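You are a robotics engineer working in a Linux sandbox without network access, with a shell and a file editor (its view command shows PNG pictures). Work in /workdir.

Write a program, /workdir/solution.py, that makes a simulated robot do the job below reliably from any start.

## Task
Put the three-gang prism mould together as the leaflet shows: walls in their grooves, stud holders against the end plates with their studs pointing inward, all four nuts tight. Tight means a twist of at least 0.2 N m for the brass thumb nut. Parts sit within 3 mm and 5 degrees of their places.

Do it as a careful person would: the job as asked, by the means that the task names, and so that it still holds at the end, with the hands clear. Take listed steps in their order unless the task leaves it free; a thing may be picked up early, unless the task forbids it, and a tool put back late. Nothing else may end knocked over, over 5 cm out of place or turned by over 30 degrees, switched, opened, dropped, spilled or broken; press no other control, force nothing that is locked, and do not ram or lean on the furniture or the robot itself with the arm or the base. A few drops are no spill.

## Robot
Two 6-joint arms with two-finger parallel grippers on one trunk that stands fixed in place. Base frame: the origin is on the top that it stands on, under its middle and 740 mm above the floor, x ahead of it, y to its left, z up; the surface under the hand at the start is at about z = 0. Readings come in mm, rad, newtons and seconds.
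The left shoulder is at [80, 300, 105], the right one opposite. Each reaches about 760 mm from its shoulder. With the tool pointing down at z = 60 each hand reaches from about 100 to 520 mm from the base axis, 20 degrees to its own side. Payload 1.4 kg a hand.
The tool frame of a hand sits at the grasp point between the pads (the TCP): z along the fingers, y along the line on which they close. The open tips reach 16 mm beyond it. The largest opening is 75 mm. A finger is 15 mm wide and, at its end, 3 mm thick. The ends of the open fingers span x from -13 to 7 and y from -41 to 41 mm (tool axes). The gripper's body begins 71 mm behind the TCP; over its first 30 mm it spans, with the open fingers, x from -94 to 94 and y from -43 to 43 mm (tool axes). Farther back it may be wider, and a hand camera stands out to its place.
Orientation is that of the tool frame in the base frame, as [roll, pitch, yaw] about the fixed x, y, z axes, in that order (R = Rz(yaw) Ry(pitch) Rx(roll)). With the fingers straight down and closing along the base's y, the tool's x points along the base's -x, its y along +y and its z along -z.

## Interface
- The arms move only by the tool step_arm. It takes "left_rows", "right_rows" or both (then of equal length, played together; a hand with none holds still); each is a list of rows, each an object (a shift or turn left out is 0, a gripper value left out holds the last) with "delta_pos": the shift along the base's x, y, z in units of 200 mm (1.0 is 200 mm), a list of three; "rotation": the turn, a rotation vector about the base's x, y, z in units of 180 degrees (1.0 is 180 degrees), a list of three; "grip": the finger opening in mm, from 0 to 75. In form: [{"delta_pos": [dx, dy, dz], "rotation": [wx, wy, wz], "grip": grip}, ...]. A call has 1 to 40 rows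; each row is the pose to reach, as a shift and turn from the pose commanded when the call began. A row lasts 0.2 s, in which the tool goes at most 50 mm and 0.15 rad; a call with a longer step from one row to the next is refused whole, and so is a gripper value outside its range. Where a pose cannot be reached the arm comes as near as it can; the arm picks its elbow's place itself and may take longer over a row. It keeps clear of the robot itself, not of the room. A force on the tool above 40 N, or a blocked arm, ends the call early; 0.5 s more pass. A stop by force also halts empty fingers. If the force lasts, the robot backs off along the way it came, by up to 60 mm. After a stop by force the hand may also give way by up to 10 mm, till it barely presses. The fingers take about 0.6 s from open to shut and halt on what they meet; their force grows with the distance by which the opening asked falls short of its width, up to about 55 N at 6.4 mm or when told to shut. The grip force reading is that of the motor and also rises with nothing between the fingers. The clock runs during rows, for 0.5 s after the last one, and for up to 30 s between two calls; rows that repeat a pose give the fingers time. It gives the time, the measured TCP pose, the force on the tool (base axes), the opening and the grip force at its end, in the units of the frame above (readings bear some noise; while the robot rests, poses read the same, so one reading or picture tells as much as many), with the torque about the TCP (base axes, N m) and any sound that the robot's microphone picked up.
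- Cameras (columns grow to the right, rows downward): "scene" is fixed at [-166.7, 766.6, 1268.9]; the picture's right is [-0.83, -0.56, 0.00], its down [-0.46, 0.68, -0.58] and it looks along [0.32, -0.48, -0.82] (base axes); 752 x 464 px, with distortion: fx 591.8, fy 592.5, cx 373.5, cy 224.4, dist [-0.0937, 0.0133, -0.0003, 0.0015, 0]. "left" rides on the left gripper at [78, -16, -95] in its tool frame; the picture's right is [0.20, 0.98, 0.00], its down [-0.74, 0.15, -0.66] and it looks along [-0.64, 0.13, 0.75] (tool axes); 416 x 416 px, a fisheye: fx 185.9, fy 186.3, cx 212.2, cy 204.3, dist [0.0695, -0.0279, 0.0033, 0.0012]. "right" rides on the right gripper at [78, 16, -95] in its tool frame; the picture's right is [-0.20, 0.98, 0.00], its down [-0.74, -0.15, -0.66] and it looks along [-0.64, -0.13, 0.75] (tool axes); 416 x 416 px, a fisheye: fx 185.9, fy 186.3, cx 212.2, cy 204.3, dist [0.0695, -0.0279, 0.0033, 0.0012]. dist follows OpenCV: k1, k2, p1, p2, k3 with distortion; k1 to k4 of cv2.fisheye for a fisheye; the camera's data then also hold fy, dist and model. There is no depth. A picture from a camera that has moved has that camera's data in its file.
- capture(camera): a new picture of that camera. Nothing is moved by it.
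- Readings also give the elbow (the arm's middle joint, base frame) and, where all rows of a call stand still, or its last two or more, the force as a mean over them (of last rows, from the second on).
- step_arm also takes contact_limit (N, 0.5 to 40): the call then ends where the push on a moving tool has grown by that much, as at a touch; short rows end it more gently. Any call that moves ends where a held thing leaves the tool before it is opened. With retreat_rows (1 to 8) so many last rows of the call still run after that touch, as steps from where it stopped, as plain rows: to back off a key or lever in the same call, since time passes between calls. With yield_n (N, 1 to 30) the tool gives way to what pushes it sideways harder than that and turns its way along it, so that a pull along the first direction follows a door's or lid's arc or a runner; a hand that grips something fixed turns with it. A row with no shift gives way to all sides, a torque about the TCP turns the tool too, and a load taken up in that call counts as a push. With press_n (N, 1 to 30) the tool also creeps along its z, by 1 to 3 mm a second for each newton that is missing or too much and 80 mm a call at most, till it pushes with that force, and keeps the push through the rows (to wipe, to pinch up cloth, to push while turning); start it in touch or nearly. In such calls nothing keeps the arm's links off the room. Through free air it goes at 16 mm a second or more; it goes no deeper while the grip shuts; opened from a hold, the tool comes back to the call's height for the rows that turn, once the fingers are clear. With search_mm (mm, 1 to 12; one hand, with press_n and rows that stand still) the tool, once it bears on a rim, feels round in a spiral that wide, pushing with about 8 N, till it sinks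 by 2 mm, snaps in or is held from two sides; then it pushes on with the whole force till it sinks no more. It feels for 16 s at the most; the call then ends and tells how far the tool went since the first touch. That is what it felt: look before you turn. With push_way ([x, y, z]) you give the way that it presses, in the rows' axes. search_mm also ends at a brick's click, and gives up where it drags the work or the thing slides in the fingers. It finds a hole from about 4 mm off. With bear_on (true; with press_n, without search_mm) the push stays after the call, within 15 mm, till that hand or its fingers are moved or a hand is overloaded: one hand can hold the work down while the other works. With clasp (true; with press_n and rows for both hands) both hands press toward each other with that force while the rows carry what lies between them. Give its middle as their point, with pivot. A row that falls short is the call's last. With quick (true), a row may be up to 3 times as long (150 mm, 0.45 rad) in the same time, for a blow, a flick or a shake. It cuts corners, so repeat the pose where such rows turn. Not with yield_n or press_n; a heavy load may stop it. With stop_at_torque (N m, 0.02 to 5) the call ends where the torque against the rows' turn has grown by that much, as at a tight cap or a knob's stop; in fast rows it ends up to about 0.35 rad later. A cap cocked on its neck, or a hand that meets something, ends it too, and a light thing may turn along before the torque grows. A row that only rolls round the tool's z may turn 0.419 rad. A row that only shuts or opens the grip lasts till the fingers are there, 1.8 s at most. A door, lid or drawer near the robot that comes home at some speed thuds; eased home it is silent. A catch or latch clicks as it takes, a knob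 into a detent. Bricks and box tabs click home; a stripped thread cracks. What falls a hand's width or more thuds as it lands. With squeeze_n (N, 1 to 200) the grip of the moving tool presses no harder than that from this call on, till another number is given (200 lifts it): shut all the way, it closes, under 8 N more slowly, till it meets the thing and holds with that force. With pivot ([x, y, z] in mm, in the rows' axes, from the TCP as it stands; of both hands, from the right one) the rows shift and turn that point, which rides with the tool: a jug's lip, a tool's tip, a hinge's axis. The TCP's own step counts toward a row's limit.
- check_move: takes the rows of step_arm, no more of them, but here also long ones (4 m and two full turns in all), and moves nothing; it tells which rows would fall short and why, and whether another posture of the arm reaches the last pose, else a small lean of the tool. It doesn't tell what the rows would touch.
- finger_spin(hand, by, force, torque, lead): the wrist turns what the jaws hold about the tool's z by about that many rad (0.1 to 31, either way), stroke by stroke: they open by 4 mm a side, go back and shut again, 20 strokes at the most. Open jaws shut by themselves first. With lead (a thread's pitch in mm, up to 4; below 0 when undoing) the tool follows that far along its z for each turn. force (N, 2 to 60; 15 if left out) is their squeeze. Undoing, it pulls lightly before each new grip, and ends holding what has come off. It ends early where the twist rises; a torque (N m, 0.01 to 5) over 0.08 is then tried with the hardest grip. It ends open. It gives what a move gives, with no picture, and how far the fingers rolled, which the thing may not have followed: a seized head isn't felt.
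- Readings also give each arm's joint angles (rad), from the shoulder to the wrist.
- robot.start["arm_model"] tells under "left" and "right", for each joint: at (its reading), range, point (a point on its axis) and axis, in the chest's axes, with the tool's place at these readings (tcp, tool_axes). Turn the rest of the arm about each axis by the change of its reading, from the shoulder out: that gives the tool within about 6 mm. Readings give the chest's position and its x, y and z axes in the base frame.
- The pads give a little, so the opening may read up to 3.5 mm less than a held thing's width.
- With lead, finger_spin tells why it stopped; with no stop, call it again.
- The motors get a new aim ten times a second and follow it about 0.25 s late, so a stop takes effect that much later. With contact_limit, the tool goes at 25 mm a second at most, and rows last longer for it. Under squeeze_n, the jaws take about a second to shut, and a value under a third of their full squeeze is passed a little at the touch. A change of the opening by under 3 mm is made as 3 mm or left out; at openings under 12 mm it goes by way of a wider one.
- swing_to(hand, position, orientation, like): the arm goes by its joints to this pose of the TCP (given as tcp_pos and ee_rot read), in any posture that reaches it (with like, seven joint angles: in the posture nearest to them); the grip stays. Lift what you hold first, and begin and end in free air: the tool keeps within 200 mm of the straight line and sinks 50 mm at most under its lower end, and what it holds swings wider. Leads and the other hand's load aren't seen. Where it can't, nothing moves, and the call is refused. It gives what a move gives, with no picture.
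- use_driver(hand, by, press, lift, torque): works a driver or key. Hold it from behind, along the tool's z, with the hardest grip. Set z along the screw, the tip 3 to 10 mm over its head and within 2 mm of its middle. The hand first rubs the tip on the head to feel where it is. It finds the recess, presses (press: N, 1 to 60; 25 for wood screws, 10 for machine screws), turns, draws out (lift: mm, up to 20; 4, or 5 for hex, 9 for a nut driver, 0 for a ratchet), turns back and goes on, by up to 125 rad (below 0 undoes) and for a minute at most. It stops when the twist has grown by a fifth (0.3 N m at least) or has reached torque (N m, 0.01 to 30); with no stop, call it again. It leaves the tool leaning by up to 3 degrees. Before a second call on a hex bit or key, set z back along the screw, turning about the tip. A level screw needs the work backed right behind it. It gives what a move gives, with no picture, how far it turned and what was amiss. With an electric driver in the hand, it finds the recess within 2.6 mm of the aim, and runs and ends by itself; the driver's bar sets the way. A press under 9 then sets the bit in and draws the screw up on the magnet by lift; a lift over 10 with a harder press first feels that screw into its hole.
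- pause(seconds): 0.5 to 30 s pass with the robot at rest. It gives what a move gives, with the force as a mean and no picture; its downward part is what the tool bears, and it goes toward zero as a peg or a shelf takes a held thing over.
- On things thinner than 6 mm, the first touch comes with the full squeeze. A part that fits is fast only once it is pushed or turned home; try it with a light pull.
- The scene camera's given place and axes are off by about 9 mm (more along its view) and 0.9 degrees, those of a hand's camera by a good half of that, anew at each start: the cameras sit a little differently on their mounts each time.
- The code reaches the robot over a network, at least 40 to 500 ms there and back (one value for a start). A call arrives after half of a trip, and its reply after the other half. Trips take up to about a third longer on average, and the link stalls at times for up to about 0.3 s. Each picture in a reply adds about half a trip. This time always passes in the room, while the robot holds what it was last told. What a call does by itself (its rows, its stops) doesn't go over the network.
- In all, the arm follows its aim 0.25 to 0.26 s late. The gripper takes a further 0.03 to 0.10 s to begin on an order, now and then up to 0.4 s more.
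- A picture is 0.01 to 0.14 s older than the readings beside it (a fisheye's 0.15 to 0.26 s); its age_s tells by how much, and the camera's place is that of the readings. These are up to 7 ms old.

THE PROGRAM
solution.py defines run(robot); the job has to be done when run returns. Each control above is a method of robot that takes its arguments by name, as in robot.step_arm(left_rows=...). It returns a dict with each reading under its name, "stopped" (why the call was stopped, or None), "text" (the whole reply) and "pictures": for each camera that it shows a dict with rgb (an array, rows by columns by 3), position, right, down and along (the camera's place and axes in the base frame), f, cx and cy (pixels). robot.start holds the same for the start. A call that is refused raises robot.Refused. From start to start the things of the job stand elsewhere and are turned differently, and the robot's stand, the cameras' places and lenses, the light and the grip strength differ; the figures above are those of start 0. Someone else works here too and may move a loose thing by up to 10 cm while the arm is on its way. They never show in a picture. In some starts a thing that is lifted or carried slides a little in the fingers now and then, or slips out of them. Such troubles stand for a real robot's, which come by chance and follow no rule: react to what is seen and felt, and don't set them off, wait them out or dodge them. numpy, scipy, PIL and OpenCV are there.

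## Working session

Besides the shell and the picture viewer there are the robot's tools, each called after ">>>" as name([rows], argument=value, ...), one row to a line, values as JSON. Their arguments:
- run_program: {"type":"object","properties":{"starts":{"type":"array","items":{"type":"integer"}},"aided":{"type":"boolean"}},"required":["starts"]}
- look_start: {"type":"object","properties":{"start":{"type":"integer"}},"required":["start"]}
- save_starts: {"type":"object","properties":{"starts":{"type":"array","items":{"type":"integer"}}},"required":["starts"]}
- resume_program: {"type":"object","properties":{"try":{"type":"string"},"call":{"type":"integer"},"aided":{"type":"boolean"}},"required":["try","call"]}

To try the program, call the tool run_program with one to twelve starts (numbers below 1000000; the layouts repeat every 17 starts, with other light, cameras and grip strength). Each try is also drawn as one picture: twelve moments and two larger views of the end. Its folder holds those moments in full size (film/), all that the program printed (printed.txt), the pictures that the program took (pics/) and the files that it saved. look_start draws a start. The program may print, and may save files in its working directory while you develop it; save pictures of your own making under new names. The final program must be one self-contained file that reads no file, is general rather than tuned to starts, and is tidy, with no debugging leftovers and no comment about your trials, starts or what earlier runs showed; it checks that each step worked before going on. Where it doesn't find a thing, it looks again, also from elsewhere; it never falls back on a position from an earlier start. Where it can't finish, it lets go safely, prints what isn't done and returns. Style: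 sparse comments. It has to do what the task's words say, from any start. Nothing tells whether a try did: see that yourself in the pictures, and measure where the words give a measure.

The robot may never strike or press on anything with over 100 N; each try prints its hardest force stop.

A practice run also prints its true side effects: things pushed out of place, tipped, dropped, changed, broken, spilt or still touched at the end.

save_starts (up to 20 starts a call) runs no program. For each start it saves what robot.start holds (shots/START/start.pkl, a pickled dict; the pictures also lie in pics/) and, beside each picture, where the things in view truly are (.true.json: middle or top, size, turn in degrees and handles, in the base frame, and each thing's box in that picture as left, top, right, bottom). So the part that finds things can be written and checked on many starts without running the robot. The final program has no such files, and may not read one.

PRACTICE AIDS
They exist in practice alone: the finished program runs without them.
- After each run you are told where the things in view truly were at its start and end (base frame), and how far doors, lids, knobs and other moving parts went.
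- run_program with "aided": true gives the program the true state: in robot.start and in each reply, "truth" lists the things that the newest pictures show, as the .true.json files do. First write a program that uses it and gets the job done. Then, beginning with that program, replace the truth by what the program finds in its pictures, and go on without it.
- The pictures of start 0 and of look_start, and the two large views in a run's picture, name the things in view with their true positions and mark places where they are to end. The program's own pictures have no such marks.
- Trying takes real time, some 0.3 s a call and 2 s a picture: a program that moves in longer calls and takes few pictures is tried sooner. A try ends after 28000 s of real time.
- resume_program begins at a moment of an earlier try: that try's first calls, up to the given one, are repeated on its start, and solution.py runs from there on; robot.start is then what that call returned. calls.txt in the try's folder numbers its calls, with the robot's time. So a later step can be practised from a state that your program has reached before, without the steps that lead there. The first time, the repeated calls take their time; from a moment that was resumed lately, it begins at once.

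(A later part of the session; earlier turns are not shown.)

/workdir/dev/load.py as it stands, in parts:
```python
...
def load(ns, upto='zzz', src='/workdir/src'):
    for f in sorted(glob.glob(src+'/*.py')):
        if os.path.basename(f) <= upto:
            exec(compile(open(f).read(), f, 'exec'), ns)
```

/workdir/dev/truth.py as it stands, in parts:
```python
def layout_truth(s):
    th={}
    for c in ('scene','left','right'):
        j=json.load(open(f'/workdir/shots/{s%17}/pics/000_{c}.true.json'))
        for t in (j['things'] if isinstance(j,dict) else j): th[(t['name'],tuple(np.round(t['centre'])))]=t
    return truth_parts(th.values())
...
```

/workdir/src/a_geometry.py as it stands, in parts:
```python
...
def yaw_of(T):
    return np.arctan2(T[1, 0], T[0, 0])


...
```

```bash
cd /workdir; cat src/fa_survey.py
```

```text
# ---------------------------------------------------------------- finding the parts

class Survey(Bench):
    def put_leaflet(self, pose):
        """Notes the leaflet, and the partition that stands behind it."""
        self.leaflet = Part("leaflet", pose)
        self.parts = [p for p in self.parts if p.kind != "leaflet"] + [self.leaflet]
        self.fixtures[1:] = [(PARTITION, flat_pose(pose[0, 3], pose[1, 3], 0, yaw_of(pose)))]

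    def fold_up(self):
        """Draws both arms in and finds where their cameras sit."""
        for arm in self.arms:
            self.route(arm, np.r_[arm.q[0], arm.home[1:]])
            found = self.find_mount(arm)
            for pan in (0.5, -0.4, 1):
                if not found:
                    self.route(arm, arm.home * (pan, 1, 1, 1, 1, 1))
                    found = self.find_mount(arm)
            self.park(arm)
            if not found:
                raise Trouble("the %s hand's camera does not make out its fingers" % arm.name)

    def overview(self):
        """Notes the leaflet from the scene camera's pictures, and gives the likely poses of the base plate."""
        found = dict(leaflet=[], base=[])
        for pan in (1, -0.7, 0.2):
            for arm in self.arms:
                self.route(arm, arm.home * (pan, 1, 1, 1, 1, 1))
            view = self.look()
            for kind, entries in found.items():
                for _, T in Hunt(view, kind, lambda _: 0, self.rng).run(view.open, count=5000)[:5]:
                    fit = Fit([view], [(SHAPES[kind], T)], prior((12, 12, 4), (1, 1, 3)), T[:3, 3])
                    entries.append((fit.merit * min(fit.seen / 60, 1), fit.moved(T)))
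                entries.sort(key=lambda entry: -entry[0])
                log(kind, [(round(s, 2), *T[:2, 3].round()) for s, T in entries[:4]])  # dbg
            show("first", view, parts=[(SHAPES[k], e[0][1]) for k, e in found.items()])  # dbg
            if all(entries and entries[0][0] > 0.45 for entries in found.values()):
                break
        for arm in self.arms:
            self.park(arm)
        if not found["leaflet"]:
            raise Trouble("the leaflet is not to be seen")
        self.put_leaflet(found["leaflet"][0][1])
        ahead = apply(self.fixtures[1][1], (0, -215, 0))
        return [T for _, T in found["base"] if np.linalg.norm(T[:3, 3] - ahead) < 200][:2]

    def find_base(self, guesses):
        """Finds the base plate before the leaflet with a hand's camera, while that is not yet calibrated."""
        for attempt in range(6):
            target = guesses[0][:3, 3] if guesses and attempt < 4 else apply(self.fixtures[1][1], (0, -215, 0))
            arm = sorted(self.arms, key=lambda arm: -arm.side * target[1])[attempt % 2]
            postures, tools = self.viewpoints(arm, target, (270, 350), 1500)
            shown = self.in_view(arm, tools, target + 170 * axis_turns(Z, np.arange(24) * np.pi / 12) @ X).mean(1)
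            aside = np.linalg.norm(((tools @ arm.mount)[:, :3, 3] - target)[:, :2], axis=1)
            if self.visit(arm, postures[np.argsort(aside / 500 - shown)]) is None:
                continue
            view, tool = self.look(arm), arm.pose()[:3, 3]
            near = view.open - blot(view, view.open.copy(), target[None], 110)
            tries = [(T, prior(10, 2.5)) for _, T in Hunt(view, "base", lambda _: -20, self.rng).run(near, 1, (25, 0.04, 0.04))[:3]]
            tries += [(T, joined(about(prior(8, 2.5), tool, T[:3, 3]), prior((14, 14, 0), (0, 0, 2)))) for T in guesses]
            fits = [(Fit([view], [(SHAPES["base"], T)], spread, T[:3, 3], seek=5), T) for T, spread in tries]
            fit, T = max(fits, key=lambda entry: entry[0].merit * min(entry[0].seen, 100), default=(None, None))
            log("base", [(round(f.support, 2), round(f.seen), *f.moved(T)[:3, 3].round()) for f, T in fits])  # dbg
            show("first", view, fit)  # dbg
            if fit and fit.support > 0.75 and fit.seen > 60:
                T = fit.moved(T) @ frame(turn=Z * np.pi * (T[1, 0] < 0))
                self.base = Part("base", flat_pose(T[0, 3], T[1, 3], 0, yaw_of(T)))
                self.parts.append(self.base)
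                self.note_base(arm, view, T, prior(3, 0.7) ** 2)
                return
        raise Trouble("the base plate is not to be seen")

    def get_bearings(self):
        """Finds the leaflet and the base plate, and calibrates both arms on the plate."""
        self.parts, self.sightings, self.views = [], [], []
        guesses = self.overview()
        self.unseen = [slab(50), (SHAPES["leaflet"].boxes + [[(-25, 0, 0), (25, 25, 25)]], self.leaflet.pose)]
        self.find_base(guesses)
        for arm in sorted(self.arms, key=lambda arm: arm.parked):
            self.calibrate(arm)
        offsets = [(self.base.pose - T)[:3, 3] * (1, 1, 0) for T in guesses if np.linalg.norm((self.base.pose - T)[:2, 3]) < 60]
        T = shifted(self.leaflet.pose, offsets[0] if offsets else 0)
        fit = Fit(self.best_views("leaflet", T, self.views), [(SHAPES["leaflet"], T)], prior((10, 10, 2), (1, 0.5, 2)), T[:3, 3], self.scenery(self.leaflet))
        log("leaflet", T[:3, 3], fit.nudge, fit.support, fit.seen)  # dbg
        self.put_leaflet(fit.moved(T) if fit.support > 0.5 else T)
        self.unseen = [slab(50)]

    # ------------------------------------------------------------ where to look

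    def on_bench(self, points, margin=0):
        """Which points lie over the bench top, judged by the leaflet in the middle of its far edge."""
        local = apply(inv(self.fixtures[1][1]), points)
        return (np.abs(local[..., 0]) < 620 - margin) & (np.abs(local[..., 1] + 285) < 355 - margin)

    def table(self):
        """Points over the bench top that nothing fixed covers."""
        points = np.array([(x, y, 20.0) for x in range(-140, 900, 40) for y in range(-760, 761, 40)])
        points = points[self.on_bench(points, 20)]
        return points[clearance(points[:, None], np.zeros(1), self.fixtures + [(self.leaflet.shape.boxes, self.leaflet.pose)], False) > 15]

    def covered(self, view, eyes, points):
        """How well a camera like the view's, at each of these poses, shows each point."""
        P = (points - eyes[:, None, :3, 3]) @ eyes[:, :3, :3]
        distance = np.linalg.norm(P, axis=-1)
        steep = (eyes[:, None, 2, 3] - points[:, 2]) / distance
        return (view.shows(view.project(P), view.clear) * ramp(distance, 520, 340) * ramp(steep, 0.45, 0.7)
                * ramp(P[..., 2] / distance, 0.42, 0.68))

    def shown(self, view, points, *skip):
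        return self.covered(view, view.pose[None], points)[0] * view.shows(view.pixels(points), view.open) * ~hidden(points, view, self.scenery(*skip))

    def best_views(self, kind, T, views, count=3):
        points = apply(T, corners_of(kind))
        worth = [self.shown(v, points, self.leaflet).mean() / np.linalg.norm(v.pose[:3, 3] - T[:3, 3]) for v in views]
        return [views[i] for i in np.argsort(worth)[::-1][:count] if worth[i] >= 0.3 * max(worth)]

    def explore(self, points, views, least):
        """Adds the picture that shows most of what the views lack of these points, if one is worth taking."""
        wanted = np.clip(1 - sum((self.shown(view, points, *self.parts) for view in views), np.zeros(len(points))), 0, 1)
        options = []
        for arm in [arm for arm in self.arms if arm.part] or self.arms:
            mine = wanted * (np.linalg.norm(points - arm.chain.point[0], axis=1) < 850)
            for target in points[self.rng.choice(len(points), 10, p=mine / mine.sum())] if mine.sum() > 0.1 else []:
                postures, tools = self.viewpoints(arm, target, (230, 430), 80)
                if len(postures):
                    gain = np.minimum(self.covered(arm.view, tools @ arm.mount, points), wanted).sum(1)
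                    gain *= (0.75 if arm.parked else 1) / (1 + 0.1 * np.abs(postures - arm.q).max(1))
                    options.append((gain.max(), arm, postures[gain.argmax()]))
        for gain, arm, posture in sorted(options, key=lambda entry: -entry[0])[:5]:
            if gain > least and self.visit(arm, [posture]) is not None:
                views.append(self.look(arm))
                log("explore", gain, wanted.sum())  # dbg
                show("survey", views[-1])  # dbg
                return True
        return False

    # ------------------------------------------------------------ what the pictures show

    def floor(self, places):
        """The height of what lies under these places: the table, the rack or the mould."""
        height = np.zeros(len(places))
        for part in self.mould() + [p for p in self.parts if p.kind == "rack"]:
            size = part.shape.boxes[0, 1]
            inside = (np.abs(apply(inv(part.pose), np.c_[places, height])[:, :2]) < size[:2]).all(1)
            height[inside] = np.maximum(height[inside], part.pose[2, 3] + size[2])
        return height

    def fresh(self, view, kind, loose):
        """The pixels that show the bench, less those that known things of this kind's colour take up."""
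        h, w = view.mask.shape
        eye, grid = view.pose[:3, 3], np.stack(np.meshgrid(np.arange(2, w, 4), np.arange(2, h, 4)), -1)
        rays = view.rays(grid.reshape(-1, 2)) @ view.pose[:3, :3].T
        ground = eye + rays * (-eye[2] / np.minimum(rays[:, 2:], -0.01))
        free = self.on_bench(ground, -20) & (rays[:, 2] < -0.3)
        known = [p for p in self.parts if p is self.leaflet or COLOURS[p.kind] == COLOURS[kind] and not (loose and p is self.base)]
        for boxes, T in self.fixtures[:1] + [(p.shape.boxes, p.pose) for p in known]:
            free[free] = ~blocked(apply(inv(T), ground[free]), apply(inv(T), eye), boxes + [[-4] * 3, [4] * 3])
        return view.open * cv2.resize(free.reshape(grid.shape[:2]).astype(np.uint8), (w, h), interpolation=cv2.INTER_NEAREST)

    def rested(self, kind, T):
        """The pose near this one in which the part rests on what is under it."""
        middle, R = apply(T, middle_of(kind)), T[:3, :3]
        ups = [R @ rot(-X * rest * DEG) @ up for rest in RESTS[kind] for up in (Z, -Z)] + [R @ X, -R @ X] * (kind in ("holder", "nut"))
        up = max(ups, key=lambda up: up[2])
        if up[2] > np.cos(6 * DEG):
            R = rot(unit(np.cross(up, Z)) * np.arccos(min(up[2], 1))) @ R
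        points = (part_balls(kind, 0)[:, :3] - middle_of(kind)) @ R.T
        floors = np.zeros(len(points)) if kind == "rack" else self.floor(middle[:2] + points[:, :2])
        heights = np.r_[np.unique(floors) - points[:, 2].min(), (floors - points[:, 2]).max()]
        middle[2] = heights[np.argmin(np.abs(heights - middle[2]))]
        return frame(middle, R) @ frame(-middle_of(kind))

    def weigh(self, kind, T, views, others, lean=1.0):
        """How well the views bear out a part near this pose, how much of it they show, and its pose."""
        shape, centre = SHAPES[kind], apply(T, middle_of(kind))
        spread = prior((5, 5, 3.5), (lean, lean, max(lean, 250 / np.ptp(shape.boxes[..., 0]))))
        rows = []
        for view in views:
            fit = Fit([view], [(shape, T)], spread, centre, others, seek=2)
            pose = fit.moved(T)
            merit = fit.merit * ramp(share(view, COLOURS[kind], tinted(kind, pose), others), 0.1, 0.6)
            if kind == "holder":
                stud = apply(pose, np.linspace((0, 8, 19.5), (0, 16, 19.5), 6))
                merit *= ramp(share(view, "steel", stud, others + [(BARE_HOLDER, pose)]), -0.6, 0.4)
            if fit.seen > 10:
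                rows.append((merit, fit.seen, fit.nudge))
        if not rows:
            return 0.0, 0.0, T
        merit, seen, nudges = map(np.array, zip(*rows))
        nudge = np.average(nudges, 0, seen * np.maximum(merit, 0.01) ** 3)
        return merit @ seen / seen.sum(), seen.sum(), nudged(frame(centre), nudge) @ frame(-centre) @ T

    def overlaps(self, kind, T):
        things = [(p.shape.boxes, p.pose) for p in self.parts if p.kind not in ("rack", "base") or kind == "rack"]
        core = np.c_[middle_of(kind) + 0.6 * (part_balls(kind, 0)[:, :3] - middle_of(kind)), part_balls(kind, 0)[:, 3]]
        return room_for(core, T[None], things + self.fixtures[:1], False)[0] < -1

    def missing(self, *kinds):
        return sum(COUNTS[kind] - sum(p.kind == kind for p in self.parts) for kind in kinds or KINDS)

    def candidates(self, views, kinds, loose):
        """Unlike poses, the likeliest first, in which these views may show the missing parts."""
        pool, kept = [], []
        for view, kind in product(views, [kind for kind in kinds if self.missing(kind)]):
            hunt, fresh = Hunt(view, kind, (lambda _: 0) if kind == "rack" else self.floor, self.rng), self.fresh(view, kind, loose)
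            found = hunt.run(fresh, 3, (6, 0.1, 0.25), 5000) if loose else hunt.run(fresh)
            pool += [(score, kind, T) for score, T in found if score > 0.35]
        for _, kind, T in sorted(pool, key=lambda entry: -entry[0]):
            marks = np.r_[apply(T, middle_of(kind)), 30 * np.abs(T[:3, :2]).ravel()]
            if not any(k == kind and np.abs(marks - m).max() < 5 for k, m in kept):
                kept.append((kind, marks))
                if self.missing(kind) and not self.overlaps(kind, T):
                    yield kind, T

    def find_rack(self, views):
        results = [self.weigh(kind, T, self.best_views(kind, T, views), self.scenery())
                   for kind, T in islice(self.candidates(views, ["rack"], False), 8)]
        merit, _, T = max(results, key=lambda entry: entry[0], default=(0, 0, None))
        log("rack", sorted(round(r[0], 2) for r in results))  # dbg
        if merit > 0.3:
            self.parts.append(Part("rack", self.rested("rack", T)))

    def detect(self, views, loose=False):
        """Adds the missing parts that these views show; loose ones may lie in any way."""
        for kind, T in islice(self.candidates(views, KINDS, loose), 80):
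            shown, lean = self.best_views(kind, T, views), 4.0 if loose or kind == "holder" else 1.0
            results = [self.weigh(k, pose, shown, self.scenery(), lean) + (k,) for k, pose in rivals(kind, T)]
            merit, seen, T, kind = max(results, key=lambda entry: entry[0])
            T = self.rested(kind, T)
            if merit > 0.55 and seen > 25 and self.missing(kind) and not self.overlaps(kind, T):
                self.parts.append(Part(kind, T))
                log("found", kind, [round(r[0], 2) for r in results], seen, T[:3, 3].round(), round(yaw_of(T) / DEG), T[2, :3])  # dbg

    def survey(self):
        """Looks all over the bench for the rack and the parts."""
        points = self.table()
        for _ in range(16):
            if not self.explore(points, self.views, 4):
                break
        self.find_rack(self.views)
        self.detect(self.views)
        self.detect(self.views, True)
        self.search()

    def search(self):
        """Looks for missing parts, first where they were last known to be."""
        table = self.table()
        areas = [table[np.linalg.norm((table - hint)[:, :2], axis=1) < radius] for radius in (90, 180) for hint in self.hints]
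        self.unseen, self.hints, taken = [slab(80)], [], []
        for points in areas + [table]:
            views = []
            while self.missing() and len(points) and len(views) < 14 and self.explore(points, views, 0.01 * len(points) + 1):
                taken.append(views[-1])
                if self.missing("rack") and self.missing("holder"):
                    self.find_rack(taken)
                self.detect(taken[-2:])
                self.detect(taken[-2:], True)
        self.unseen = []

    def lose(self, part):
        log("LOST", part.kind, part.pose[:3, 3])  # dbg
        self.parts.remove(part)
        self.hints.append(part.pose[:3, 3])

    def review(self, view, place, target=None):
        """Brings the loose things round a place up to date from a view; False if one is gone or is not as it was taken to be."""
        same = True
        loose = [p for p in self.parts if p.kind in COUNTS and p.seat is None and all(p is not arm.part for arm in self.arms)]
        for part in sorted(loose, key=lambda p: (p is target, p.kind != "rack")):
            away = clearance(place[None, None], np.zeros(1) + 150, [(part.shape.boxes, part.pose)], False)[0] + 150
            shown = self.shown(view, apply(part.pose, corners_of(part.kind) * (0.9, 0.9, 1)), part).mean()
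            if part is not target and (away > 160 or shown < 0.35):
                continue
            lean = 4.0 if part.kind == "holder" else 1.0 if abs(part.pose[2, 2]) > 0.999 else 3.0
            looks = [(k, T) for k, T in rivals(part.kind, part.pose) if k == part.kind][:2 if part is target else 1]
            results = [self.weigh(k, T, [view], self.scenery(part), lean) for k, T in looks]
            flipped = len(results) > 1 and results[1][0] > results[0][0] + 0.06
            merit, seen, T = results[flipped]
            log("review", part.kind, part is target, shown, [round(r[0], 2) for r in results], seen, gap(part.pose, T)[:3])  # dbg
            if merit > (0.35 if part.kind == "rack" else 0.45) and (away < 100 or part is target):
                part.pose, same = self.rested(part.kind, T), same and not flipped
            elif part is target or merit < 0.15 and shown > 0.6 and part.kind != "rack":
                self.lose(part)
                same = False
        return same
```

```bash
cd /workdir; cat src/g_handle.py; cat dev/pre.py dev/hooks.py dev/phys.py dev/truth.py solution.py; cat tmp/t3.py
```

```text
# ---------------------------------------------------------------- taking hold and letting go

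class Handler(Survey):
    def reach(self, arm, T, speed=80.0, tries=3, within=0.8, **options):
        """Brings the tool straight to a nearby pose, making up for friction."""
        goal = arm.solve(T)[0]
        lever = np.linalg.norm(arm.chain.jacobian(goal)[:3], axis=0) + 90
        for attempt in range(tries):
            miss = goal - arm.q
            way, drag = np.sign(miss), arm.drag(goal)
            off = np.abs(miss) * lever > within / 2
            if np.abs(miss * lever).max() < within:
                break
            if np.abs(miss * lever).max() > 12:
                path = arm.solve(np.array([blend(arm.pose(), T, t) for t in (0.25, 0.5, 0.75, 1)]))[0]
                arm.glide(arm.aim_for(path) + 0.9 * drag * way * off, speed, rest=1, **options)
            else:
                lag = (arm.aim - arm.aim_for(arm.q)) * way
                arm.play([arm.aim + off * (miss + way * np.where(lag > 0.6 * drag, 0, 0.9 * drag - lag))] * 2, **options)
            d = gap(arm.pose(), T)  # dbg
            log("  reach", d[:3], d[3:] / DEG, ((goal - arm.q) * 1000).round(1), ((arm.aim - arm.aim_for(arm.q)) * 1000).round())  # dbg
            if arm.stopped:
                break
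        return gap(arm.pose(), T)

    def sight(self, arm, part, shift, turn):
        """A resting part's pose as this arm sees it, or None if it is not where it was thought to be."""
        view, centre = arm.look(), part.pose[:3, 3]
        spread = joined(about(ARM_SLACK, arm.pose()[:3, 3], centre), prior((shift, shift, 0), (0, 0, turn)))
        fit = Fit([view], [(part.shape, part.pose)], spread, centre, self.scenery(part), seek=4)
        show("sight " + part.kind, view, fit)  # dbg
        log("sight", part.kind, fit.nudge[:3], fit.nudge[3:] / DEG, fit.support, fit.seen)  # dbg
        if fit.support < 0.6 or fit.seen < 15:
            return None
        part.pose = nudged(part.pose, fit.nudge * (1, 1, 0, 0, 0, 1))
        return fit.moved(nudged(part.pose, -fit.nudge * (1, 1, 0, 0, 0, 1)))

    def pick(self, arm, part, grasp):
        K = KINDS[part.kind]
        over = Z * (part.shape.boxes[:, 1, 2].max() - grasp[2, 3] + 27)
        spare = room_for(hand_balls(arm.name, K.width + 8), (part.pose @ grasp)[None], self.obstacles(part), False)[0]
        arm.grip(K.width + 8 + 2 * np.clip(spare - 3, 0, 8), 1)
        self.travel(arm, arm.solve(shifted(part.pose @ grasp, over + 12 * Z))[0])
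        seen = self.sight(arm, part, 6, 3)
        self.reach(arm, shifted(seen @ grasp, over), tries=1)
        seen = self.sight(arm, part, 1.5, 1)
        self.reach(arm, seen @ grasp, within=1.5)
        seen = self.sight(arm, part, 1, 1)
        log("before closing", gap(arm.pose(), seen @ grasp)[:3])  # dbg
        arm.grip(0, 4)
        log("closed", arm.width, arm.reply[arm.name + "_grasp_force"])  # dbg
        arm.part, arm.held = part, inv(arm.pose()) @ seen
        arm.load = (K.mass, apply(arm.held, part.shape.boxes.mean((0, 1))))
        self.reach(arm, shifted(arm.pose(), 25 * Z), 50, tries=1)
        self.sight_held(arm, arm.look())

    def sight_held(self, arm, view):
        part, tool = arm.part, arm.pose()
        R = np.kron(np.eye(2), tool[:3, :3])
        fit = Fit([view], [(part.shape, tool @ arm.held)], R @ prior((2, 1.2, 2), (0.6, 1.5, 0.6)), tool[:3, 3])
        arm.held = inv(tool) @ fit.moved(tool @ arm.held)
        d = R.T @ fit.nudge  # dbg
        log("held", d[:3], d[3:] / DEG, fit.support, fit.seen, "at", arm.held[:3, 3])  # dbg
        show("held " + part.kind, view, fit)  # dbg
        return fit

    def sight_mould(self, arm, view, last=None, slack=1.0):
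        """The base plate's pose as this arm sees it."""
        tool = arm.pose()
        move = np.eye(4) if last is None else last @ inv(self.base.pose)
        held = [(arm.part.shape, tool @ arm.held)] if arm.part else []
        fit = Fit([view], [(p.shape, move @ p.pose) for p in self.mould()], slack * ARM_SLACK, tool[:3, 3],
                  self.scenery(arm.part, *self.mould()) + held)
        log("mould", fit.nudge[:3], fit.nudge[3:] / DEG, fit.support, fit.seen)  # dbg
        show("mould", view, fit)  # dbg
        return fit.moved(move @ self.base.pose)

    def offset(self, arm, seat, base=None, slack=1.0):
        view = arm.look()
        self.sight_held(arm, view)
        base = self.sight_mould(arm, view, base, slack)
        d = gap(seat, inv(base) @ arm.pose() @ arm.held)
        log("OFFSET", d[:3], d[3:] / DEG, arm.force)  # dbg
        return base, d

    def line_up(self, arm, seat, height, error=np.zeros(6)):
        self.travel(arm, arm.solve(shifted(self.base.pose @ seat, Z * (height + 18)) @ inv(arm.held))[0], 150)
        base, d = self.offset(arm, seat)
        J = arm.chain.jacobian(arm.q)
        side = np.array([1, np.sign(J[2, 1]), np.sign(J[2, 2]), -np.sign(J[2, 2]) * np.sign(J[3:, 2] @ J[3:, 3]),
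                         -np.sign(J[:2, 0] @ J[:2, 4]), -np.sign(J[5, 0] * J[5, 5])])
        lag = -side * arm.drag(arm.q)
        for attempt in range(5):
            goal = arm.solve(base @ nudged(shifted(seat, Z * (height + (3.5 if attempt else 10))), error) @ inv(arm.held))[0]
            stroke = side * (2 * arm.drag(goal) + 0.013)
            arm.play([arm.aim_for(goal) + lag + stroke * t for t in (1, 1, 0.6, 0.3, 0.1, 0, 0)])
            base, d = self.offset(arm, seat, base, 0.5)
            if d[2] > height + 1.5 or not attempt:
                lag = arm.aim - arm.aim_for(arm.q)
            log("   lag", lag * 1000)  # dbg
            d -= error
            if np.linalg.norm(d[:2]) + 80 * abs(d[5]) < 1.2 and d[2] < height + 7 and np.abs(d[3:5]).max() < 0.012:
                break
        return base, d

    def wiggle(self, arm, force, radius=4.5, turns=3, count=11):
        """Presses the held part lightly on what is under it while it goes round in a widening ring and yaws to and fro."""
        J = arm.chain.jacobian(arm.q)
        t = np.r_[np.zeros(3), np.linspace(0, 1, count * turns), 1]
        size = np.where(t % 1 > 0, 0.5 + 0.5 * t, 0)
        phase = 2 * np.pi * turns * t
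        d = size[:, None] * np.c_[radius * np.cos(phase), radius * np.sin(phase), np.zeros((len(t), 3)), 0.016 * np.sin(1.4 * phase)]
        arm.play([arm.chain.inverse(nudged(arm.chain.forward(arm.aim), row))[0] for row in d], press_n=force, push_way=[0, 0, -1])
        log("force", arm.force, arm.reply.get(arm.name + "_mean force"))  # dbg
        arm.anchor(arm.q)

    def insert(self, arm, seat):
        depth = KINDS[arm.part.kind].depth
        for attempt in range(5):
            base, d = self.line_up(arm, seat, depth)
            for push in range(3):
                self.wiggle(arm, 1.5)
                before, (base, d) = min(d[2], depth), self.offset(arm, seat, base)
                log("RESULT", arm.part.kind, attempt, push, d[:3], d[3:] / DEG)  # dbg
                if d[2] < 3 and np.abs(d[3:5]).max() < 2.5 * DEG:
                    return base
                if d[2] > before - 3:
                    break
                self.reach(arm, base @ shifted(seat, Z * (d[2] + 3)) @ inv(arm.held), tries=1)
            self.reach(arm, shifted(arm.pose(), Z * (depth + 18 - d[2])), 50, tries=1)
        raise Trouble("the %s does not go in" % arm.part.kind)

    def let_go(self, arm, spare=10):
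        part = arm.part
        arm.part, arm.load = None, (0.0, np.zeros(3))
        arm.grip(arm.width + spare, 3)
        self.reach(arm, shifted(arm.pose(), Z * (part.shape.boxes[:, 1, 2].max() - inv(arm.held)[2, 3] + 32)), tries=1)

    def set_down(self, arm, pose):
        part = arm.part
        self.travel(arm, arm.solve(shifted(pose, 14 * Z) @ inv(arm.held))[0], 150)
        self.sight_held(arm, arm.look())
        self.reach(arm, shifted(pose, 4 * Z) @ inv(arm.held), tries=2)
        arm.press(3, rows=8)
        T = arm.pose() @ arm.held
        log("set down", gap(pose, T))  # dbg
        part.pose = flat_pose(T[0, 3], T[1, 3], pose[2, 3], yaw_of(T))
        self.let_go(arm)

    # ------------------------------------------------------------ choosing arms and grasps

    def holds(self, part, pose, lift, opening):
        """For each arm, the cost of each grasp of the part at this pose, and the twin of the pose that it takes."""
        K, poses = KINDS[part.kind], twins(part.kind, pose)
        costs = np.array([hold_costs(arm, poses[:, None] @ K.grasps, self.obstacles(part), lift, opening) for arm in self.arms])
        return costs.min(1) + K.costs / 2, poses[costs.argmin(1)]

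    def spots(self, part):
        """Free places to stand a part on the table or on the bare base plate."""
        poses = [flat_pose(x, y, 0, yaw * DEG) for x in range(140, 480, 30) for y in range(-420, 421, 30) for yaw in range(0, 360, 20)]
        if part.kind == "end":
            poses += [self.base.pose @ flat_pose(x, 0, PLATE, yaw * DEG) for x in (-30, 0, 30) for yaw in (70, 90, 110, 250, 270, 290)]
        poses = np.array(poses)
        corners = part_balls(part.kind, 0)
        corners = corners[corners[:, 2] == 0][::2]
        room = np.concatenate([room_for(corners, chunk, self.obstacles(part, self.base), False) for chunk in np.array_split(poses, 20)])
        off_plate = room_for(corners, poses, [(self.base.shape.boxes, self.base.pose)], False)
        return poses[(room > 20) & ((off_plate > 20) | (poses[:, 2, 3] > 0))]

    def plan(self, part, seat):
        """The next move of a part towards its seat: (cost, arm, pose as grasped, grasp, where it goes, whether that is the seat)."""
        K = KINDS[part.kind]
        here, starts = self.holds(part, part.pose, 30, K.width + 8)
        there, goals = self.holds(part, self.base.pose @ seat, K.depth + 10, K.width + 5)
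        there += 2 * K.costs
        a, g = np.unravel_index(np.argmin(here + there), here.shape)
        best = (here[a, g] + there[a, g], self.arms[a], starts[a, g], K.grasps[g], goals[a, g], True)
        if best[0] < 5 or not np.isfinite(here.min() + there.min()):
            return best
        spots = self.spots(part)
        legs = [[(a, g) for a in (0, 1) for g in np.argsort(costs[a])[:6] if np.isfinite(costs[a, g])] for costs in (here, there)]

        def via(poses, obstacles):
            return [np.array([costs[a, g] + hold_costs(self.arms[a], poses @ K.grasps[g], obstacles, 30, K.width + 8) for a, g in leg])
                    for costs, leg in zip((here, there), legs)]

        spots = spots[np.argsort(sum(c.min(0) for c in via(spots, None)))[:40]]
        first, second = via(spots, self.obstacles(part))
        costs = first.min(0) + second.min(0) + 5
        if not len(costs) or costs.min() >= best[0]:
            return best
        s = np.argmin(costs)
        a, g = legs[0][np.argmin(first[:, s])]
        return costs[s], self.arms[a], starts[a, g], K.grasps[g], spots[s], False
import os; os.environ["OMP_NUM_THREADS"]=os.environ["OPENBLAS_NUM_THREADS"]="1"
import sys,pickle,time,glob,json; sys.path.insert(0,'/workdir/dev')
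from load import load; load(globals())
exec(open('/workdir/dev/viz.py').read())
np.set_printoptions(precision=2,suppress=True,linewidth=200)
def nominal(n):
    s=1 if n=='right' else -1
    al=unit(np.array([-.643,-.133*s,.7545])); ri=unit(np.array([-.203*s,.979,0])); ri=unit(ri-al*(al@ri))
    return frame((78,16*s,-95),np.stack([ri,np.cross(al,ri),al],1))
def readpose(o,n): return frame(o[n+'_tcp_pos'],Rotation.from_euler('xyz',o[n+'_ee_rot']).as_matrix())
def fit_mount(pics,n):
    p=dict(pics[0]); p['rgb']=np.mean([q['rgb'] for q in pics],0); v=View(p); v.pose=nominal(n)
    f=Fit([v],[(finger_shape(75),np.eye(4))],prior(4.5,.3),(0,0,0),seek=6)
    return inv(f.moved(np.eye(4)))@nominal(n),f
# development hooks: logging, annotated pictures, checkpoints
import os, pickle, time, re
cv2.setNumThreads(1)
np.set_printoptions(precision=2, suppress=True, linewidth=200, legacy='1.25')
DEV = dict(calls=0, t=0.0, n=0, t0=time.time(), trace=[])
def fmt(a): return '%.2f' % a if isinstance(a, (float, np.floating)) else str(a)
def log(*a):
    with open('log.txt', 'a') as f: print('[%d %.0fs]' % (DEV['calls'], DEV['t']), *map(fmt, a), file=f)
def pack(view):
    d = {k: v for k, v in vars(view).items() if k not in ('image', 'fields', 'rgb', 'mask', 'clear', 'cache', 'open', 'colours')}
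    d['rgb'] = cv2.imencode('.png', view.rgb)[1]; d['mask'] = cv2.imencode('.png', view.mask)[1]; d['clear'] = cv2.imencode('.png', view.clear)[1]; d['open'] = cv2.imencode('.png', view.open)[1]; return d
def unpack(d):
    v = View.__new__(View); vars(v).update(d); v.rgb = cv2.imdecode(d['rgb'], 1); v.mask = cv2.imdecode(d['mask'], 0); v.clear = cv2.imdecode(d.get('clear', d['mask']), 0); v.hand = d.get('hand', []); v.open = cv2.imdecode(d.get('open', d['mask']), 0)
    v.image = v.rgb.astype(np.float32); v.fields = {}; v.colours = {}; v.cache = {}; return v
def show(tag, view, *fits, parts=(), **extra):
    os.makedirs('dbg', exist_ok=True); DEV['n'] += 1
    name = 'dbg/%04d_%s' % (DEV['calls'], tag.replace(' ', '_'))
    while os.path.exists(name + '.jpg'): name += '+'
    im = up(view.rgb, 2)
    for f in fits:
        for k, e in enumerate(f.edges):
            if e.view is view: draw_fit(im, f, 2, k)
    draw_parts(im, view, list(parts), 2)
    label(im, name[4:] + ' ' + ' '.join('%.2f/%d' % (f.support, f.seen) for f in fits))
    cv2.imwrite(name + '.jpg', im, [cv2.IMWRITE_JPEG_QUALITY, 88])
    pickle.dump(dict(view=pack(view), fits=[dict(f.args, nudge=f.nudge) for f in fits], **extra), open(name + '.pkl', 'wb'))
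_fit_init = Fit.__init__
def _init(self, views, parts, spread, pivot, others=(), **kw):
    _fit_init(self, views, parts, spread, pivot, others, **kw)
    name = lambda s: next((k for k, v in SHAPES.items() if v is s), None)
    self.args = dict(parts=[(name(s), T) for s, T in parts], spread=spread, pivot=pivot, others=[(name(s), T) for s, T in others], kw=kw)
Fit.__init__ = _init
class Spy:
    def __init__(s, robot): s._r = robot; s.start = robot.start; s.Refused = robot.Refused
    def __getattr__(s, k):
        f = getattr(s._r, k)
        def call(**kw):
            o = f(**kw); DEV['calls'] += 1; DEV['t'] = o.get('t', DEV['t'])
            if o.get('truth'): DEV['truth'] = o['truth']
            if o.get('stopped'): log('STOPPED', o['stopped'])
            extra = [l for l in o.get('text', '').split('\n') if l and not re.match(r'(t:|left_|right_|chest |left joints|right joints|truth|picture|\[image)', l)]
            if extra and k != 'capture': log('TEXT', ' | '.join(extra)[:600])
            return o
        return call
def checkpoint(job, views=False):
    r = job.robot; job.robot = None
    for a in job.arms: a.robot = None
    import copy
    state = dict(calls=DEV['calls'], arms=[{k: v for k, v in vars(a).items() if k not in ('chain', 'part', 'reply', 'view')} for a in job.arms],
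                 holds=[job.parts.index(a.part) if a.part else None for a in job.arms],
                 parts=[{k: v for k, v in vars(p).items() if k != 'shape'} for p in job.parts],
                 model=DEV['model'], views=[pack(v) for v in job.views] if views else [], rest={k: v for k, v in vars(job).items() if k not in ('robot', 'arms', 'parts', 'base', 'leaflet', 'sightings', 'views')})
    os.makedirs('ckpt', exist_ok=True); pickle.dump(state, open('ckpt/%d.pkl' % DEV['calls'], 'wb'))
    job.robot = r
    for a in job.arms: a.robot = r
    log('CHECKPOINT', DEV['calls'])
def restore(cls, robot, path):
    st = pickle.load(open(path, 'rb')); robot.start = dict(robot.start, **st['model']); DEV['model'] = st['model']
    job = cls(robot); DEV['calls'] = st['calls']; job.unseen = []; vars(job).update(st['rest']); job.views = [unpack(d) for d in st.get('views', [])]
    for d in st['parts']:
        p = Part(d['kind'], d['pose']); vars(p).update(d); job.parts.append(p)
    job.base = [p for p in job.parts if p.kind == 'base'][0]; job.leaflet = [p for p in job.parts if p.kind == 'leaflet'][0]
    for a, d, h in zip(job.arms, st['arms'], st['holds']):
        vars(a).update(d); a.robot = robot; a.view = View(pickle.load(open('/workdir/shots/0/start.pkl', 'rb'))['pictures'][a.name]); mask_hand(a.view, a.mount, 75); a.part = None if h is None else job.parts[h]
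    return job
def remember(robot): DEV['model'] = {k: v for k, v in robot.start.items() if k not in ('pictures', 'truth', 'text')}
def truth_world(job, things):
    for k, T, t in truth_parts(things):
        if k == 'base' and T[1, 0] < 0: T = T @ frame(turn=Z * np.pi)
        job.parts.append(Part(k, T))
    job.base = [p for p in job.parts if p.kind == 'base'][0]
    job.parts.append(Part('leaflet', job.base.pose @ frame((0, -125, 0), Z * np.pi) @ frame(turn=X * 60 * DEG) @ frame((0, 150, 0))))

def resume(cls, robot, run, call):
    b = restore(cls, Spy(robot), '/workdir/runs/%s/ckpt/%d.pkl' % (run, call))
    for a in b.arms: a.note(robot.start)
    return b
def refit(path, k=0, **kw):
    d = pickle.load(open(path, 'rb')); v = unpack(d['view']); f = d['fits'][k]; S = lambda l: [(SHAPES[n], T) for n, T in l]
    return v, Fit([v], S(f['parts']), f['spread'], f['pivot'], S(f['others']), **dict(f['kw'], **kw)), d
def offline(cls, run, call):
    class R: start = pickle.load(open('/workdir/shots/0/start.pkl', 'rb')); Refused = Exception
    globals()['log'] = lambda *a: print(*map(fmt, a))
    return restore(cls, R(), '/workdir/runs/%s/ckpt/%d.pkl' % (run, call))
exec(open('/workdir/dev/pre.py').read())
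exec(open('/workdir/dev/hooks.py').read())

def bring(b, kind, S):
    while True:
        t0 = time.time()
        c, a, start, g, goal, final, p = min([b.plan(p, S) + (p,) for p in b.parts if p.kind == kind and p.seat is None], key=lambda e: e[0])
        log('PLAN', kind, c, a.name, p.pose[:3, 3], g[:3, 2], goal[:3, 3], final, time.time() - t0)
        assert np.isfinite(c)
        p.pose = start; b.pick(a, p, g)
        if a.width < 3 or a.reply['stopped']:
            a.part, a.load = None, (0.0, np.zeros(3)); a.anchor(a.q); b.reach(a, shifted(a.pose(), 40 * Z), tries=1); continue
        if final: return a, inv(b.base.pose) @ goal
        b.set_down(a, goal)

def put(b, kind, S):
    a, S = bring(b, kind, S); b.insert(a, S); p = a.part
    p.seat = S; p.pose = b.base.pose @ S
    b.let_go(a); checkpoint(b)

def start0(robot):
    b = resume(Handler, robot, '006_start0', 61)
    H = [p.pose for p in b.parts if p.kind == 'holder']; c = np.mean([T[:3, 3] for T in H], 0)
    b.parts.append(Part('rack', flat_pose(c[0], c[1], 0, -3 * DEG)))
    v = View(pickle.load(open('/workdir/shots/0/start.pkl', 'rb'))['pictures']['scene'])
    r = v.rays(np.array([(428, 264), (404, 232), (431, 243), (449, 212)], float)) @ v.pose[:3, :3].T
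    P = v.pose[:3, 3] + r * ((8 - v.pose[2, 3]) / r[:, 2:]); P += (138, 49, 8) - P[0]
    b.parts = [p for p in b.parts if p.kind != 'nut'] + [Part('nut', flat_pose(x, y, 0, 0)) for x, y, _ in P]
    return b

def spin_log(b, a, **kw):
    o = b.robot.finger_spin(hand=a.name, **kw); a.note(o); log('SPIN', kw, a.q, a.pose()[:3, 3], o[a.name + '_torque'], a.width, o.get('fingers rolled'), o.get('strokes'))
    show('spin', a.look()); return o
def layout_truth(s):
    th={}
    for c in ('scene','left','right'):
        j=json.load(open(f'/workdir/shots/{s%17}/pics/000_{c}.true.json'))
        for t in (j['things'] if isinstance(j,dict) else j): th[(t['name'],tuple(np.round(t['centre'])))]=t
    return truth_parts(th.values())
def truth_in(b,s):
    P=layout_truth(s); B=[T for k,T,t in P if k=='base'][0]
    if B[:3,0]@b.base.pose[:3,0]<0: B=B@frame(turn=Z*np.pi)
    M=b.base.pose@inv(B); return [(k,M@T,t) for k,T,t in P]
def last_ckpt(run): return max(int(os.path.basename(f)[:-4]) for f in glob.glob(f'/workdir/runs/{run}/ckpt/*.pkl'))
def open_run(run,cls=None,call=None): return offline(cls or Handler,run,call or last_ckpt(run)), int(run.split('start')[1])
def compare(b,s):
    P=truth_in(b,s); used=set(); out=[]
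    for p in b.parts:
        if p.kind in('base','leaflet','rack'): continue
        c=apply(p.pose,middle_of(p.kind)); m=[(np.linalg.norm(apply(T,middle_of(k))[:2]-c[:2]),i) for i,(k,T,t) in enumerate(P) if k==p.kind]
        d,i=min(m,default=(99,0))
        if d>25: out.append('%s?(%d,%d)'%(p.kind,c[0],c[1])); continue
        used.add(i); dy=wrap(yaw_of(p.pose)-yaw_of(P[i][1]),2*np.pi if p.kind in('end','holder') else np.pi)/DEG*(p.kind!='nut')
        out.append('%s %.0f/%.0f%s'%(p.kind[:2],d,dy,'' if p.pose[2,2]>.99 else ' tilt%s'%p.pose[2,:3].round(2)))
    print(' | '.join(out)); print('missing',{k:b.missing(k) for k in COUNTS if b.missing(k)},[(k,*T[:2,3].round(),t['centre'][2]) for i,(k,T,t) in enumerate(P) if i not in used and k!='base'])
exec(open('/workdir/dev/phys.py').read())
def run(robot):
    remember(robot); b = Handler(Spy(robot))
    b.fold_up()
    b.find_base(b.overview())
    for a in sorted(b.arms, key=lambda a: a.parked): b.calibrate(a)
    P = b.table()
    for k in range(16):
        if b.explore(P, b.wanted(P)) < 4: break
    for a in b.arms: b.park(a)
    b.views.append(b.look()); checkpoint(b, True); log('cpu', time.process_time(), time.time() - DEV['t0'])
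exec(open('/workdir/dev/phys.py').read()); exec(open('/workdir/dev/truth.py').read())
ims=[]
for run in sys.argv[2:]:
    b,s=open_run(run); t=time.time(); views=[v for v in b.views if v.fisheye]
    b.parts=[p for p in b.parts if p.kind in('base','leaflet')]
    log=lambda *a: None
    b.find_rack(views); b.detect(views); print(run,time.time()-t); 
    if b.missing(): b.detect(views,True); print(time.time()-t)
    compare(b,s); n=len(b.parts); old=dict(COUNTS)
    # false-positive probe: ask for more parts than there are
    for k in KINDS: COUNTS[k]+=3
    b.detect(views); m=len(b.parts); b.detect(views[-8:],True); COUNTS.update(old)
    for i,p in enumerate(b.parts[n:]):
        vs=b.best_views(p.kind,p.pose,views); w=b.weigh(p.kind,p.pose,vs,b.scenery(p),4); print('FP',n+i>=m,p.kind,p.pose[:3,3].round(),apply(inv(b.fixtures[1][1]),p.pose[:3,3]).round(),round(w[0],2),round(w[1]),len(vs))
        v=vs[0]; im=up(v.rgb,1); draw_parts(im,v,[(p.shape,p.pose)],1,(0,0,255),r=.5); ims.append(label(im,'%s %s %.2f'%(run[-2:],p.kind,w[0])))
if ims: tile(ims[:8],4,sys.argv[1])
```

```bash
cd /workdir; cat dev/exp.py; ls -t tmp/*.py | head -20; ls runs | tr '\n' ' '; grep -l "stop_at_torque" runs/*/*.py tmp/*.py dev/*.py 2>/dev/null | tail; ls runs/028_start20 | head -20
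```

```text
# helpers for experiments (executed in the namespace of the source pieces)
import pickle, time
np.set_printoptions(precision=2, suppress=True, linewidth=200)
DOWN = np.diag([-1., 1, -1])
LOG = []
class XArm:
    def __init__(s, robot, name):
        s.r, s.n = robot, name
        s.chain = Chain(robot.start['arm_model'][name], frame((0, 0, 105)))
        s.take(robot.start); s.cmd = s.read.copy()
    def take(s, o):
        s.o = o
        s.read = frame(o[s.n+'_tcp_pos'], Rotation.from_euler('xyz', o[s.n+'_ee_rot']).as_matrix())
        s.q = s.chain.inverse(s.read)[0]
    def rows(s, poses, grip=None, **kw):
        for i in range(0, len(poses), 20):
            rows = []
            for P in poses[i:i+20]:
                d = gap(s.cmd, P); r = dict(delta_pos=list(d[:3]/200), rotation=list(d[3:]/np.pi))
                if grip is not None: r['grip'] = grip
                rows.append(r)
            o = s.r.step_arm(**{s.n+'_rows': rows}, **kw)
            s.cmd = poses[i:i+20][-1]; s.take(o)
            LOG.append(dict(kind='go', arm=s.n, cmd=s.cmd, o={k: v for k, v in o.items() if k != 'pictures'}))
            if o['stopped']: print('STOPPED', o['stopped']); break
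        return o
    def joint(s, T, grip=None):
        q0, q1 = s.chain.inverse(s.cmd)[0], s.chain.inverse(T)[0]
        n = 1
        while True:
            P = s.chain.forward(np.linspace(q0, q1, n+1))
            g = np.array([gap(a, b) for a, b in zip(P, P[1:])])
            if np.linalg.norm(g[:, :3], axis=1).max() < 40 and np.linalg.norm(g[:, 3:], axis=1).max() < 0.14: break
            n += 1
        return s.rows(list(P[1:]), grip)
    def line(s, T, grip=None, step=30, **kw):
        d = gap(s.cmd, T); n = int(max(1, np.ceil(np.linalg.norm(d[:3])/step), np.ceil(np.linalg.norm(d[3:])/0.12)))
        return s.rows([blend(s.cmd, T, (i+1)/n) for i in range(n)], grip, **kw)
    def cap(s, cam=None, tag=''):
        o = s.r.capture(camera=cam or s.n)
        LOG.append(dict(kind='cap', arm=s.n, cam=cam or s.n, cmd=s.cmd, o=s.o, pic=o['pictures'][cam or s.n], tag=tag, truth=o.get('truth')))
        return o['pictures'][cam or s.n]
def save_log(robot):
    pickle.dump(dict(start=robot.start, log=LOG), open('log.pkl', 'wb'))
tmp/t3.py
tmp/t5.py
tmp/t4.py
tmp/t2.py
tmp/t1.py
tmp/lay.py
tmp/h.py
tmp/v.py
tmp/reach.py
tmp/leaf3.py
tmp/leaf2.py
tmp/leaf.py
tmp/k2.py
tmp/cal3.py
tmp/cal2.py
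tmp/cal.py
tmp/fing2.py
tmp/fing.py
tmp/g.py
tmp/f.py
002_start12 003_start0 004_start0 004_start2 004_start5 004_start8 005_start5 006_start0 006_start8 007_start0 008_start0 009_start0 010_start0 011_start0 012_start0 013_start0 014_start0 015_start0 016_start0 017_start0 018_start0 019_start0 020_start0 021_start0 022_start0 023_start0 024_start0 025_start0 026_start18 026_start20 027_start18 027_start20 027_start30 028_start18 028_start20 028_start29 028_start31 calls.txt
ckpt
dbg
film
film.png
log.txt
pics
printed.txt
solution.py
```

```bash
cd /workdir; cat > tmp/t4.py <<'E'
exec(open('/workdir/dev/phys.py').read()); exec(open('/workdir/dev/truth.py').read())
for s in range(17):
    P=layout_truth(s); j=[t for k,T,t in P]
    B=[T for k,T,t in P if k=='base'][0]
    names=set()
    for c in ('scene','left','right'):
        jj=json.load(open(f'/workdir/shots/{s%17}/pics/000_{c}.true.json'))
        for t in (jj['things'] if isinstance(jj,dict) else jj):
            names.add(t['name'])
    print(s,B[:2,3].round(),round(yaw_of(B)/DEG),[(k[:2],*T[:2,3].round().astype(int)) for k,T,t in P if k in('end','wall','bar')], sum(k=='nut' for k,_,_ in P))
print(names)
E
python3 tmp/t4.py | sed 's/np.int64//g'
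```

```text
0 [385. -34.] -96 [('en', 460, 462), ('en', 245, 380), ('wa', 199, 246), ('wa', 278, 263), ('wa', 338, 222), ('wa', 442, 245), ('ba', 388, -407), ('ba', 295, -561)] 1
1 [401. 137.] -139 [('en', 713, 519), ('en', 693, 444), ('wa', 492, 458), ('wa', 546, 399), ('wa', 567, 313), ('wa', 715, 258), ('ba', 189, -180), ('ba', -41, -87)] 2
2 [366. -28.] -95 [('en', 260, 481), ('en', 332, 383), ('wa', 242, 239), ('wa', 312, 236), ('wa', 379, 222), ('wa', 512, 271), ('ba', 312, -446), ('ba', 416, -279)] 1
3 [385. -78.] -84 [('en', 397, 420), ('en', 231, 317), ('wa', 217, 189), ('wa', 288, 167), ('wa', 361, 164), ('wa', 531, 253), ('ba', 443, -501)] 2
4 [323. -59.] -88 [('en', 267, 428), ('en', 248, 313), ('wa', 190, 152), ('wa', 274, 177), ('wa', 318, 183), ('wa', 403, 184), ('ba', 234, -616), ('ba', 155, -490)] 1
5 [366. -35.] -89 [('en', 298, 498), ('en', 415, 410), ('wa', 187, 226), ('wa', 297, 248), ('wa', 370, 248), ('wa', 466, 208), ('ba', 253, -431), ('ba', 275, -538)] 1
6 [ 386. -104.] -93 [('en', 445, 369), ('en', 240, 296), ('wa', 224, 118), ('wa', 314, 138), ('wa', 354, 158), ('wa', 527, 148), ('ba', 320, -557), ('ba', 337, -644)] 1
7 [387. -43.] -96 [('en', 421, 497), ('en', 269, 420), ('wa', 247, 289), ('wa', 331, 253), ('wa', 374, 249), ('wa', 466, 271), ('ba', 434, -468), ('ba', 247, -518)] 1
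8 [383.  91.] -93 [('en', 322, 568), ('en', 258, 482), ('wa', 225, 271), ('wa', 308, 332), ('wa', 372, 332), ('wa', 488, 482), ('ba', 326, -476), ('ba', 390, -381)] 1
9 [328. -38.] -79 [('en', 164, 449), ('en', 356, 400), ('wa', 146, 207), ('wa', 229, 221), ('wa', 338, 258), ('wa', 445, 238), ('ba', 465, -439), ('ba', 264, -490)] 1
10 [354. -44.] -82 [('en', 215, 496), ('en', 357, 394), ('wa', 261, 224), ('wa', 304, 206), ('wa', 335, 260), ('wa', 454, 291), ('ba', 177, -440), ('ba', 367, -514)] 1
11 [399. -50.] -93 [('en', 155, 475), ('en', 344, 411), ('wa', 247, 160), ('wa', 304, 224), ('wa', 356, 232), ('wa', 405, 225), ('ba', 198, -532), ('ba', 468, -459)] 1
12 [399. -29.] -90 [('en', 263, 463), ('en', 248, 401), ('wa', 221, 121), ('wa', 297, 205), ('wa', 376, 207), ('wa', 491, 263), ('ba', 258, -534), ('ba', 224, -288)] 1
13 [349. -23.] -88 [('en', 318, 466), ('en', 388, 395), ('wa', 243, 212), ('wa', 387, 245), ('wa', 326, 250), ('wa', 506, 307), ('ba', 300, -429), ('ba', 284, -551)] 1
14 [341. -90.] -90 [('en', 272, 408), ('en', 281, 316), ('wa', 115, 62), ('wa', 265, 193), ('wa', 323, 154), ('wa', 508, 280), ('ba', 438, -524), ('ba', 346, -625)] 1
15 [356. -41.] -96 [('en', 350, 480), ('en', 231, 362), ('wa', 268, 217), ('wa', 309, 229), ('wa', 374, 214), ('wa', 548, 254), ('ba', 231, -478), ('ba', 525, -510)] 1
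16 [379. -35.] -85 [('en', 150, 479), ('en', 343, 395), ('wa', 206, 256), ('wa', 302, 229), ('wa', 358, 240), ('wa', 492, 314), ('ba', 516, -392), ('ba', 82, -424)] 1
{'mould wall', 'brass stud holder', 'brass thumb nut', 'grooved end plate', 'studded base plate', 'blue clamp bar'}
```

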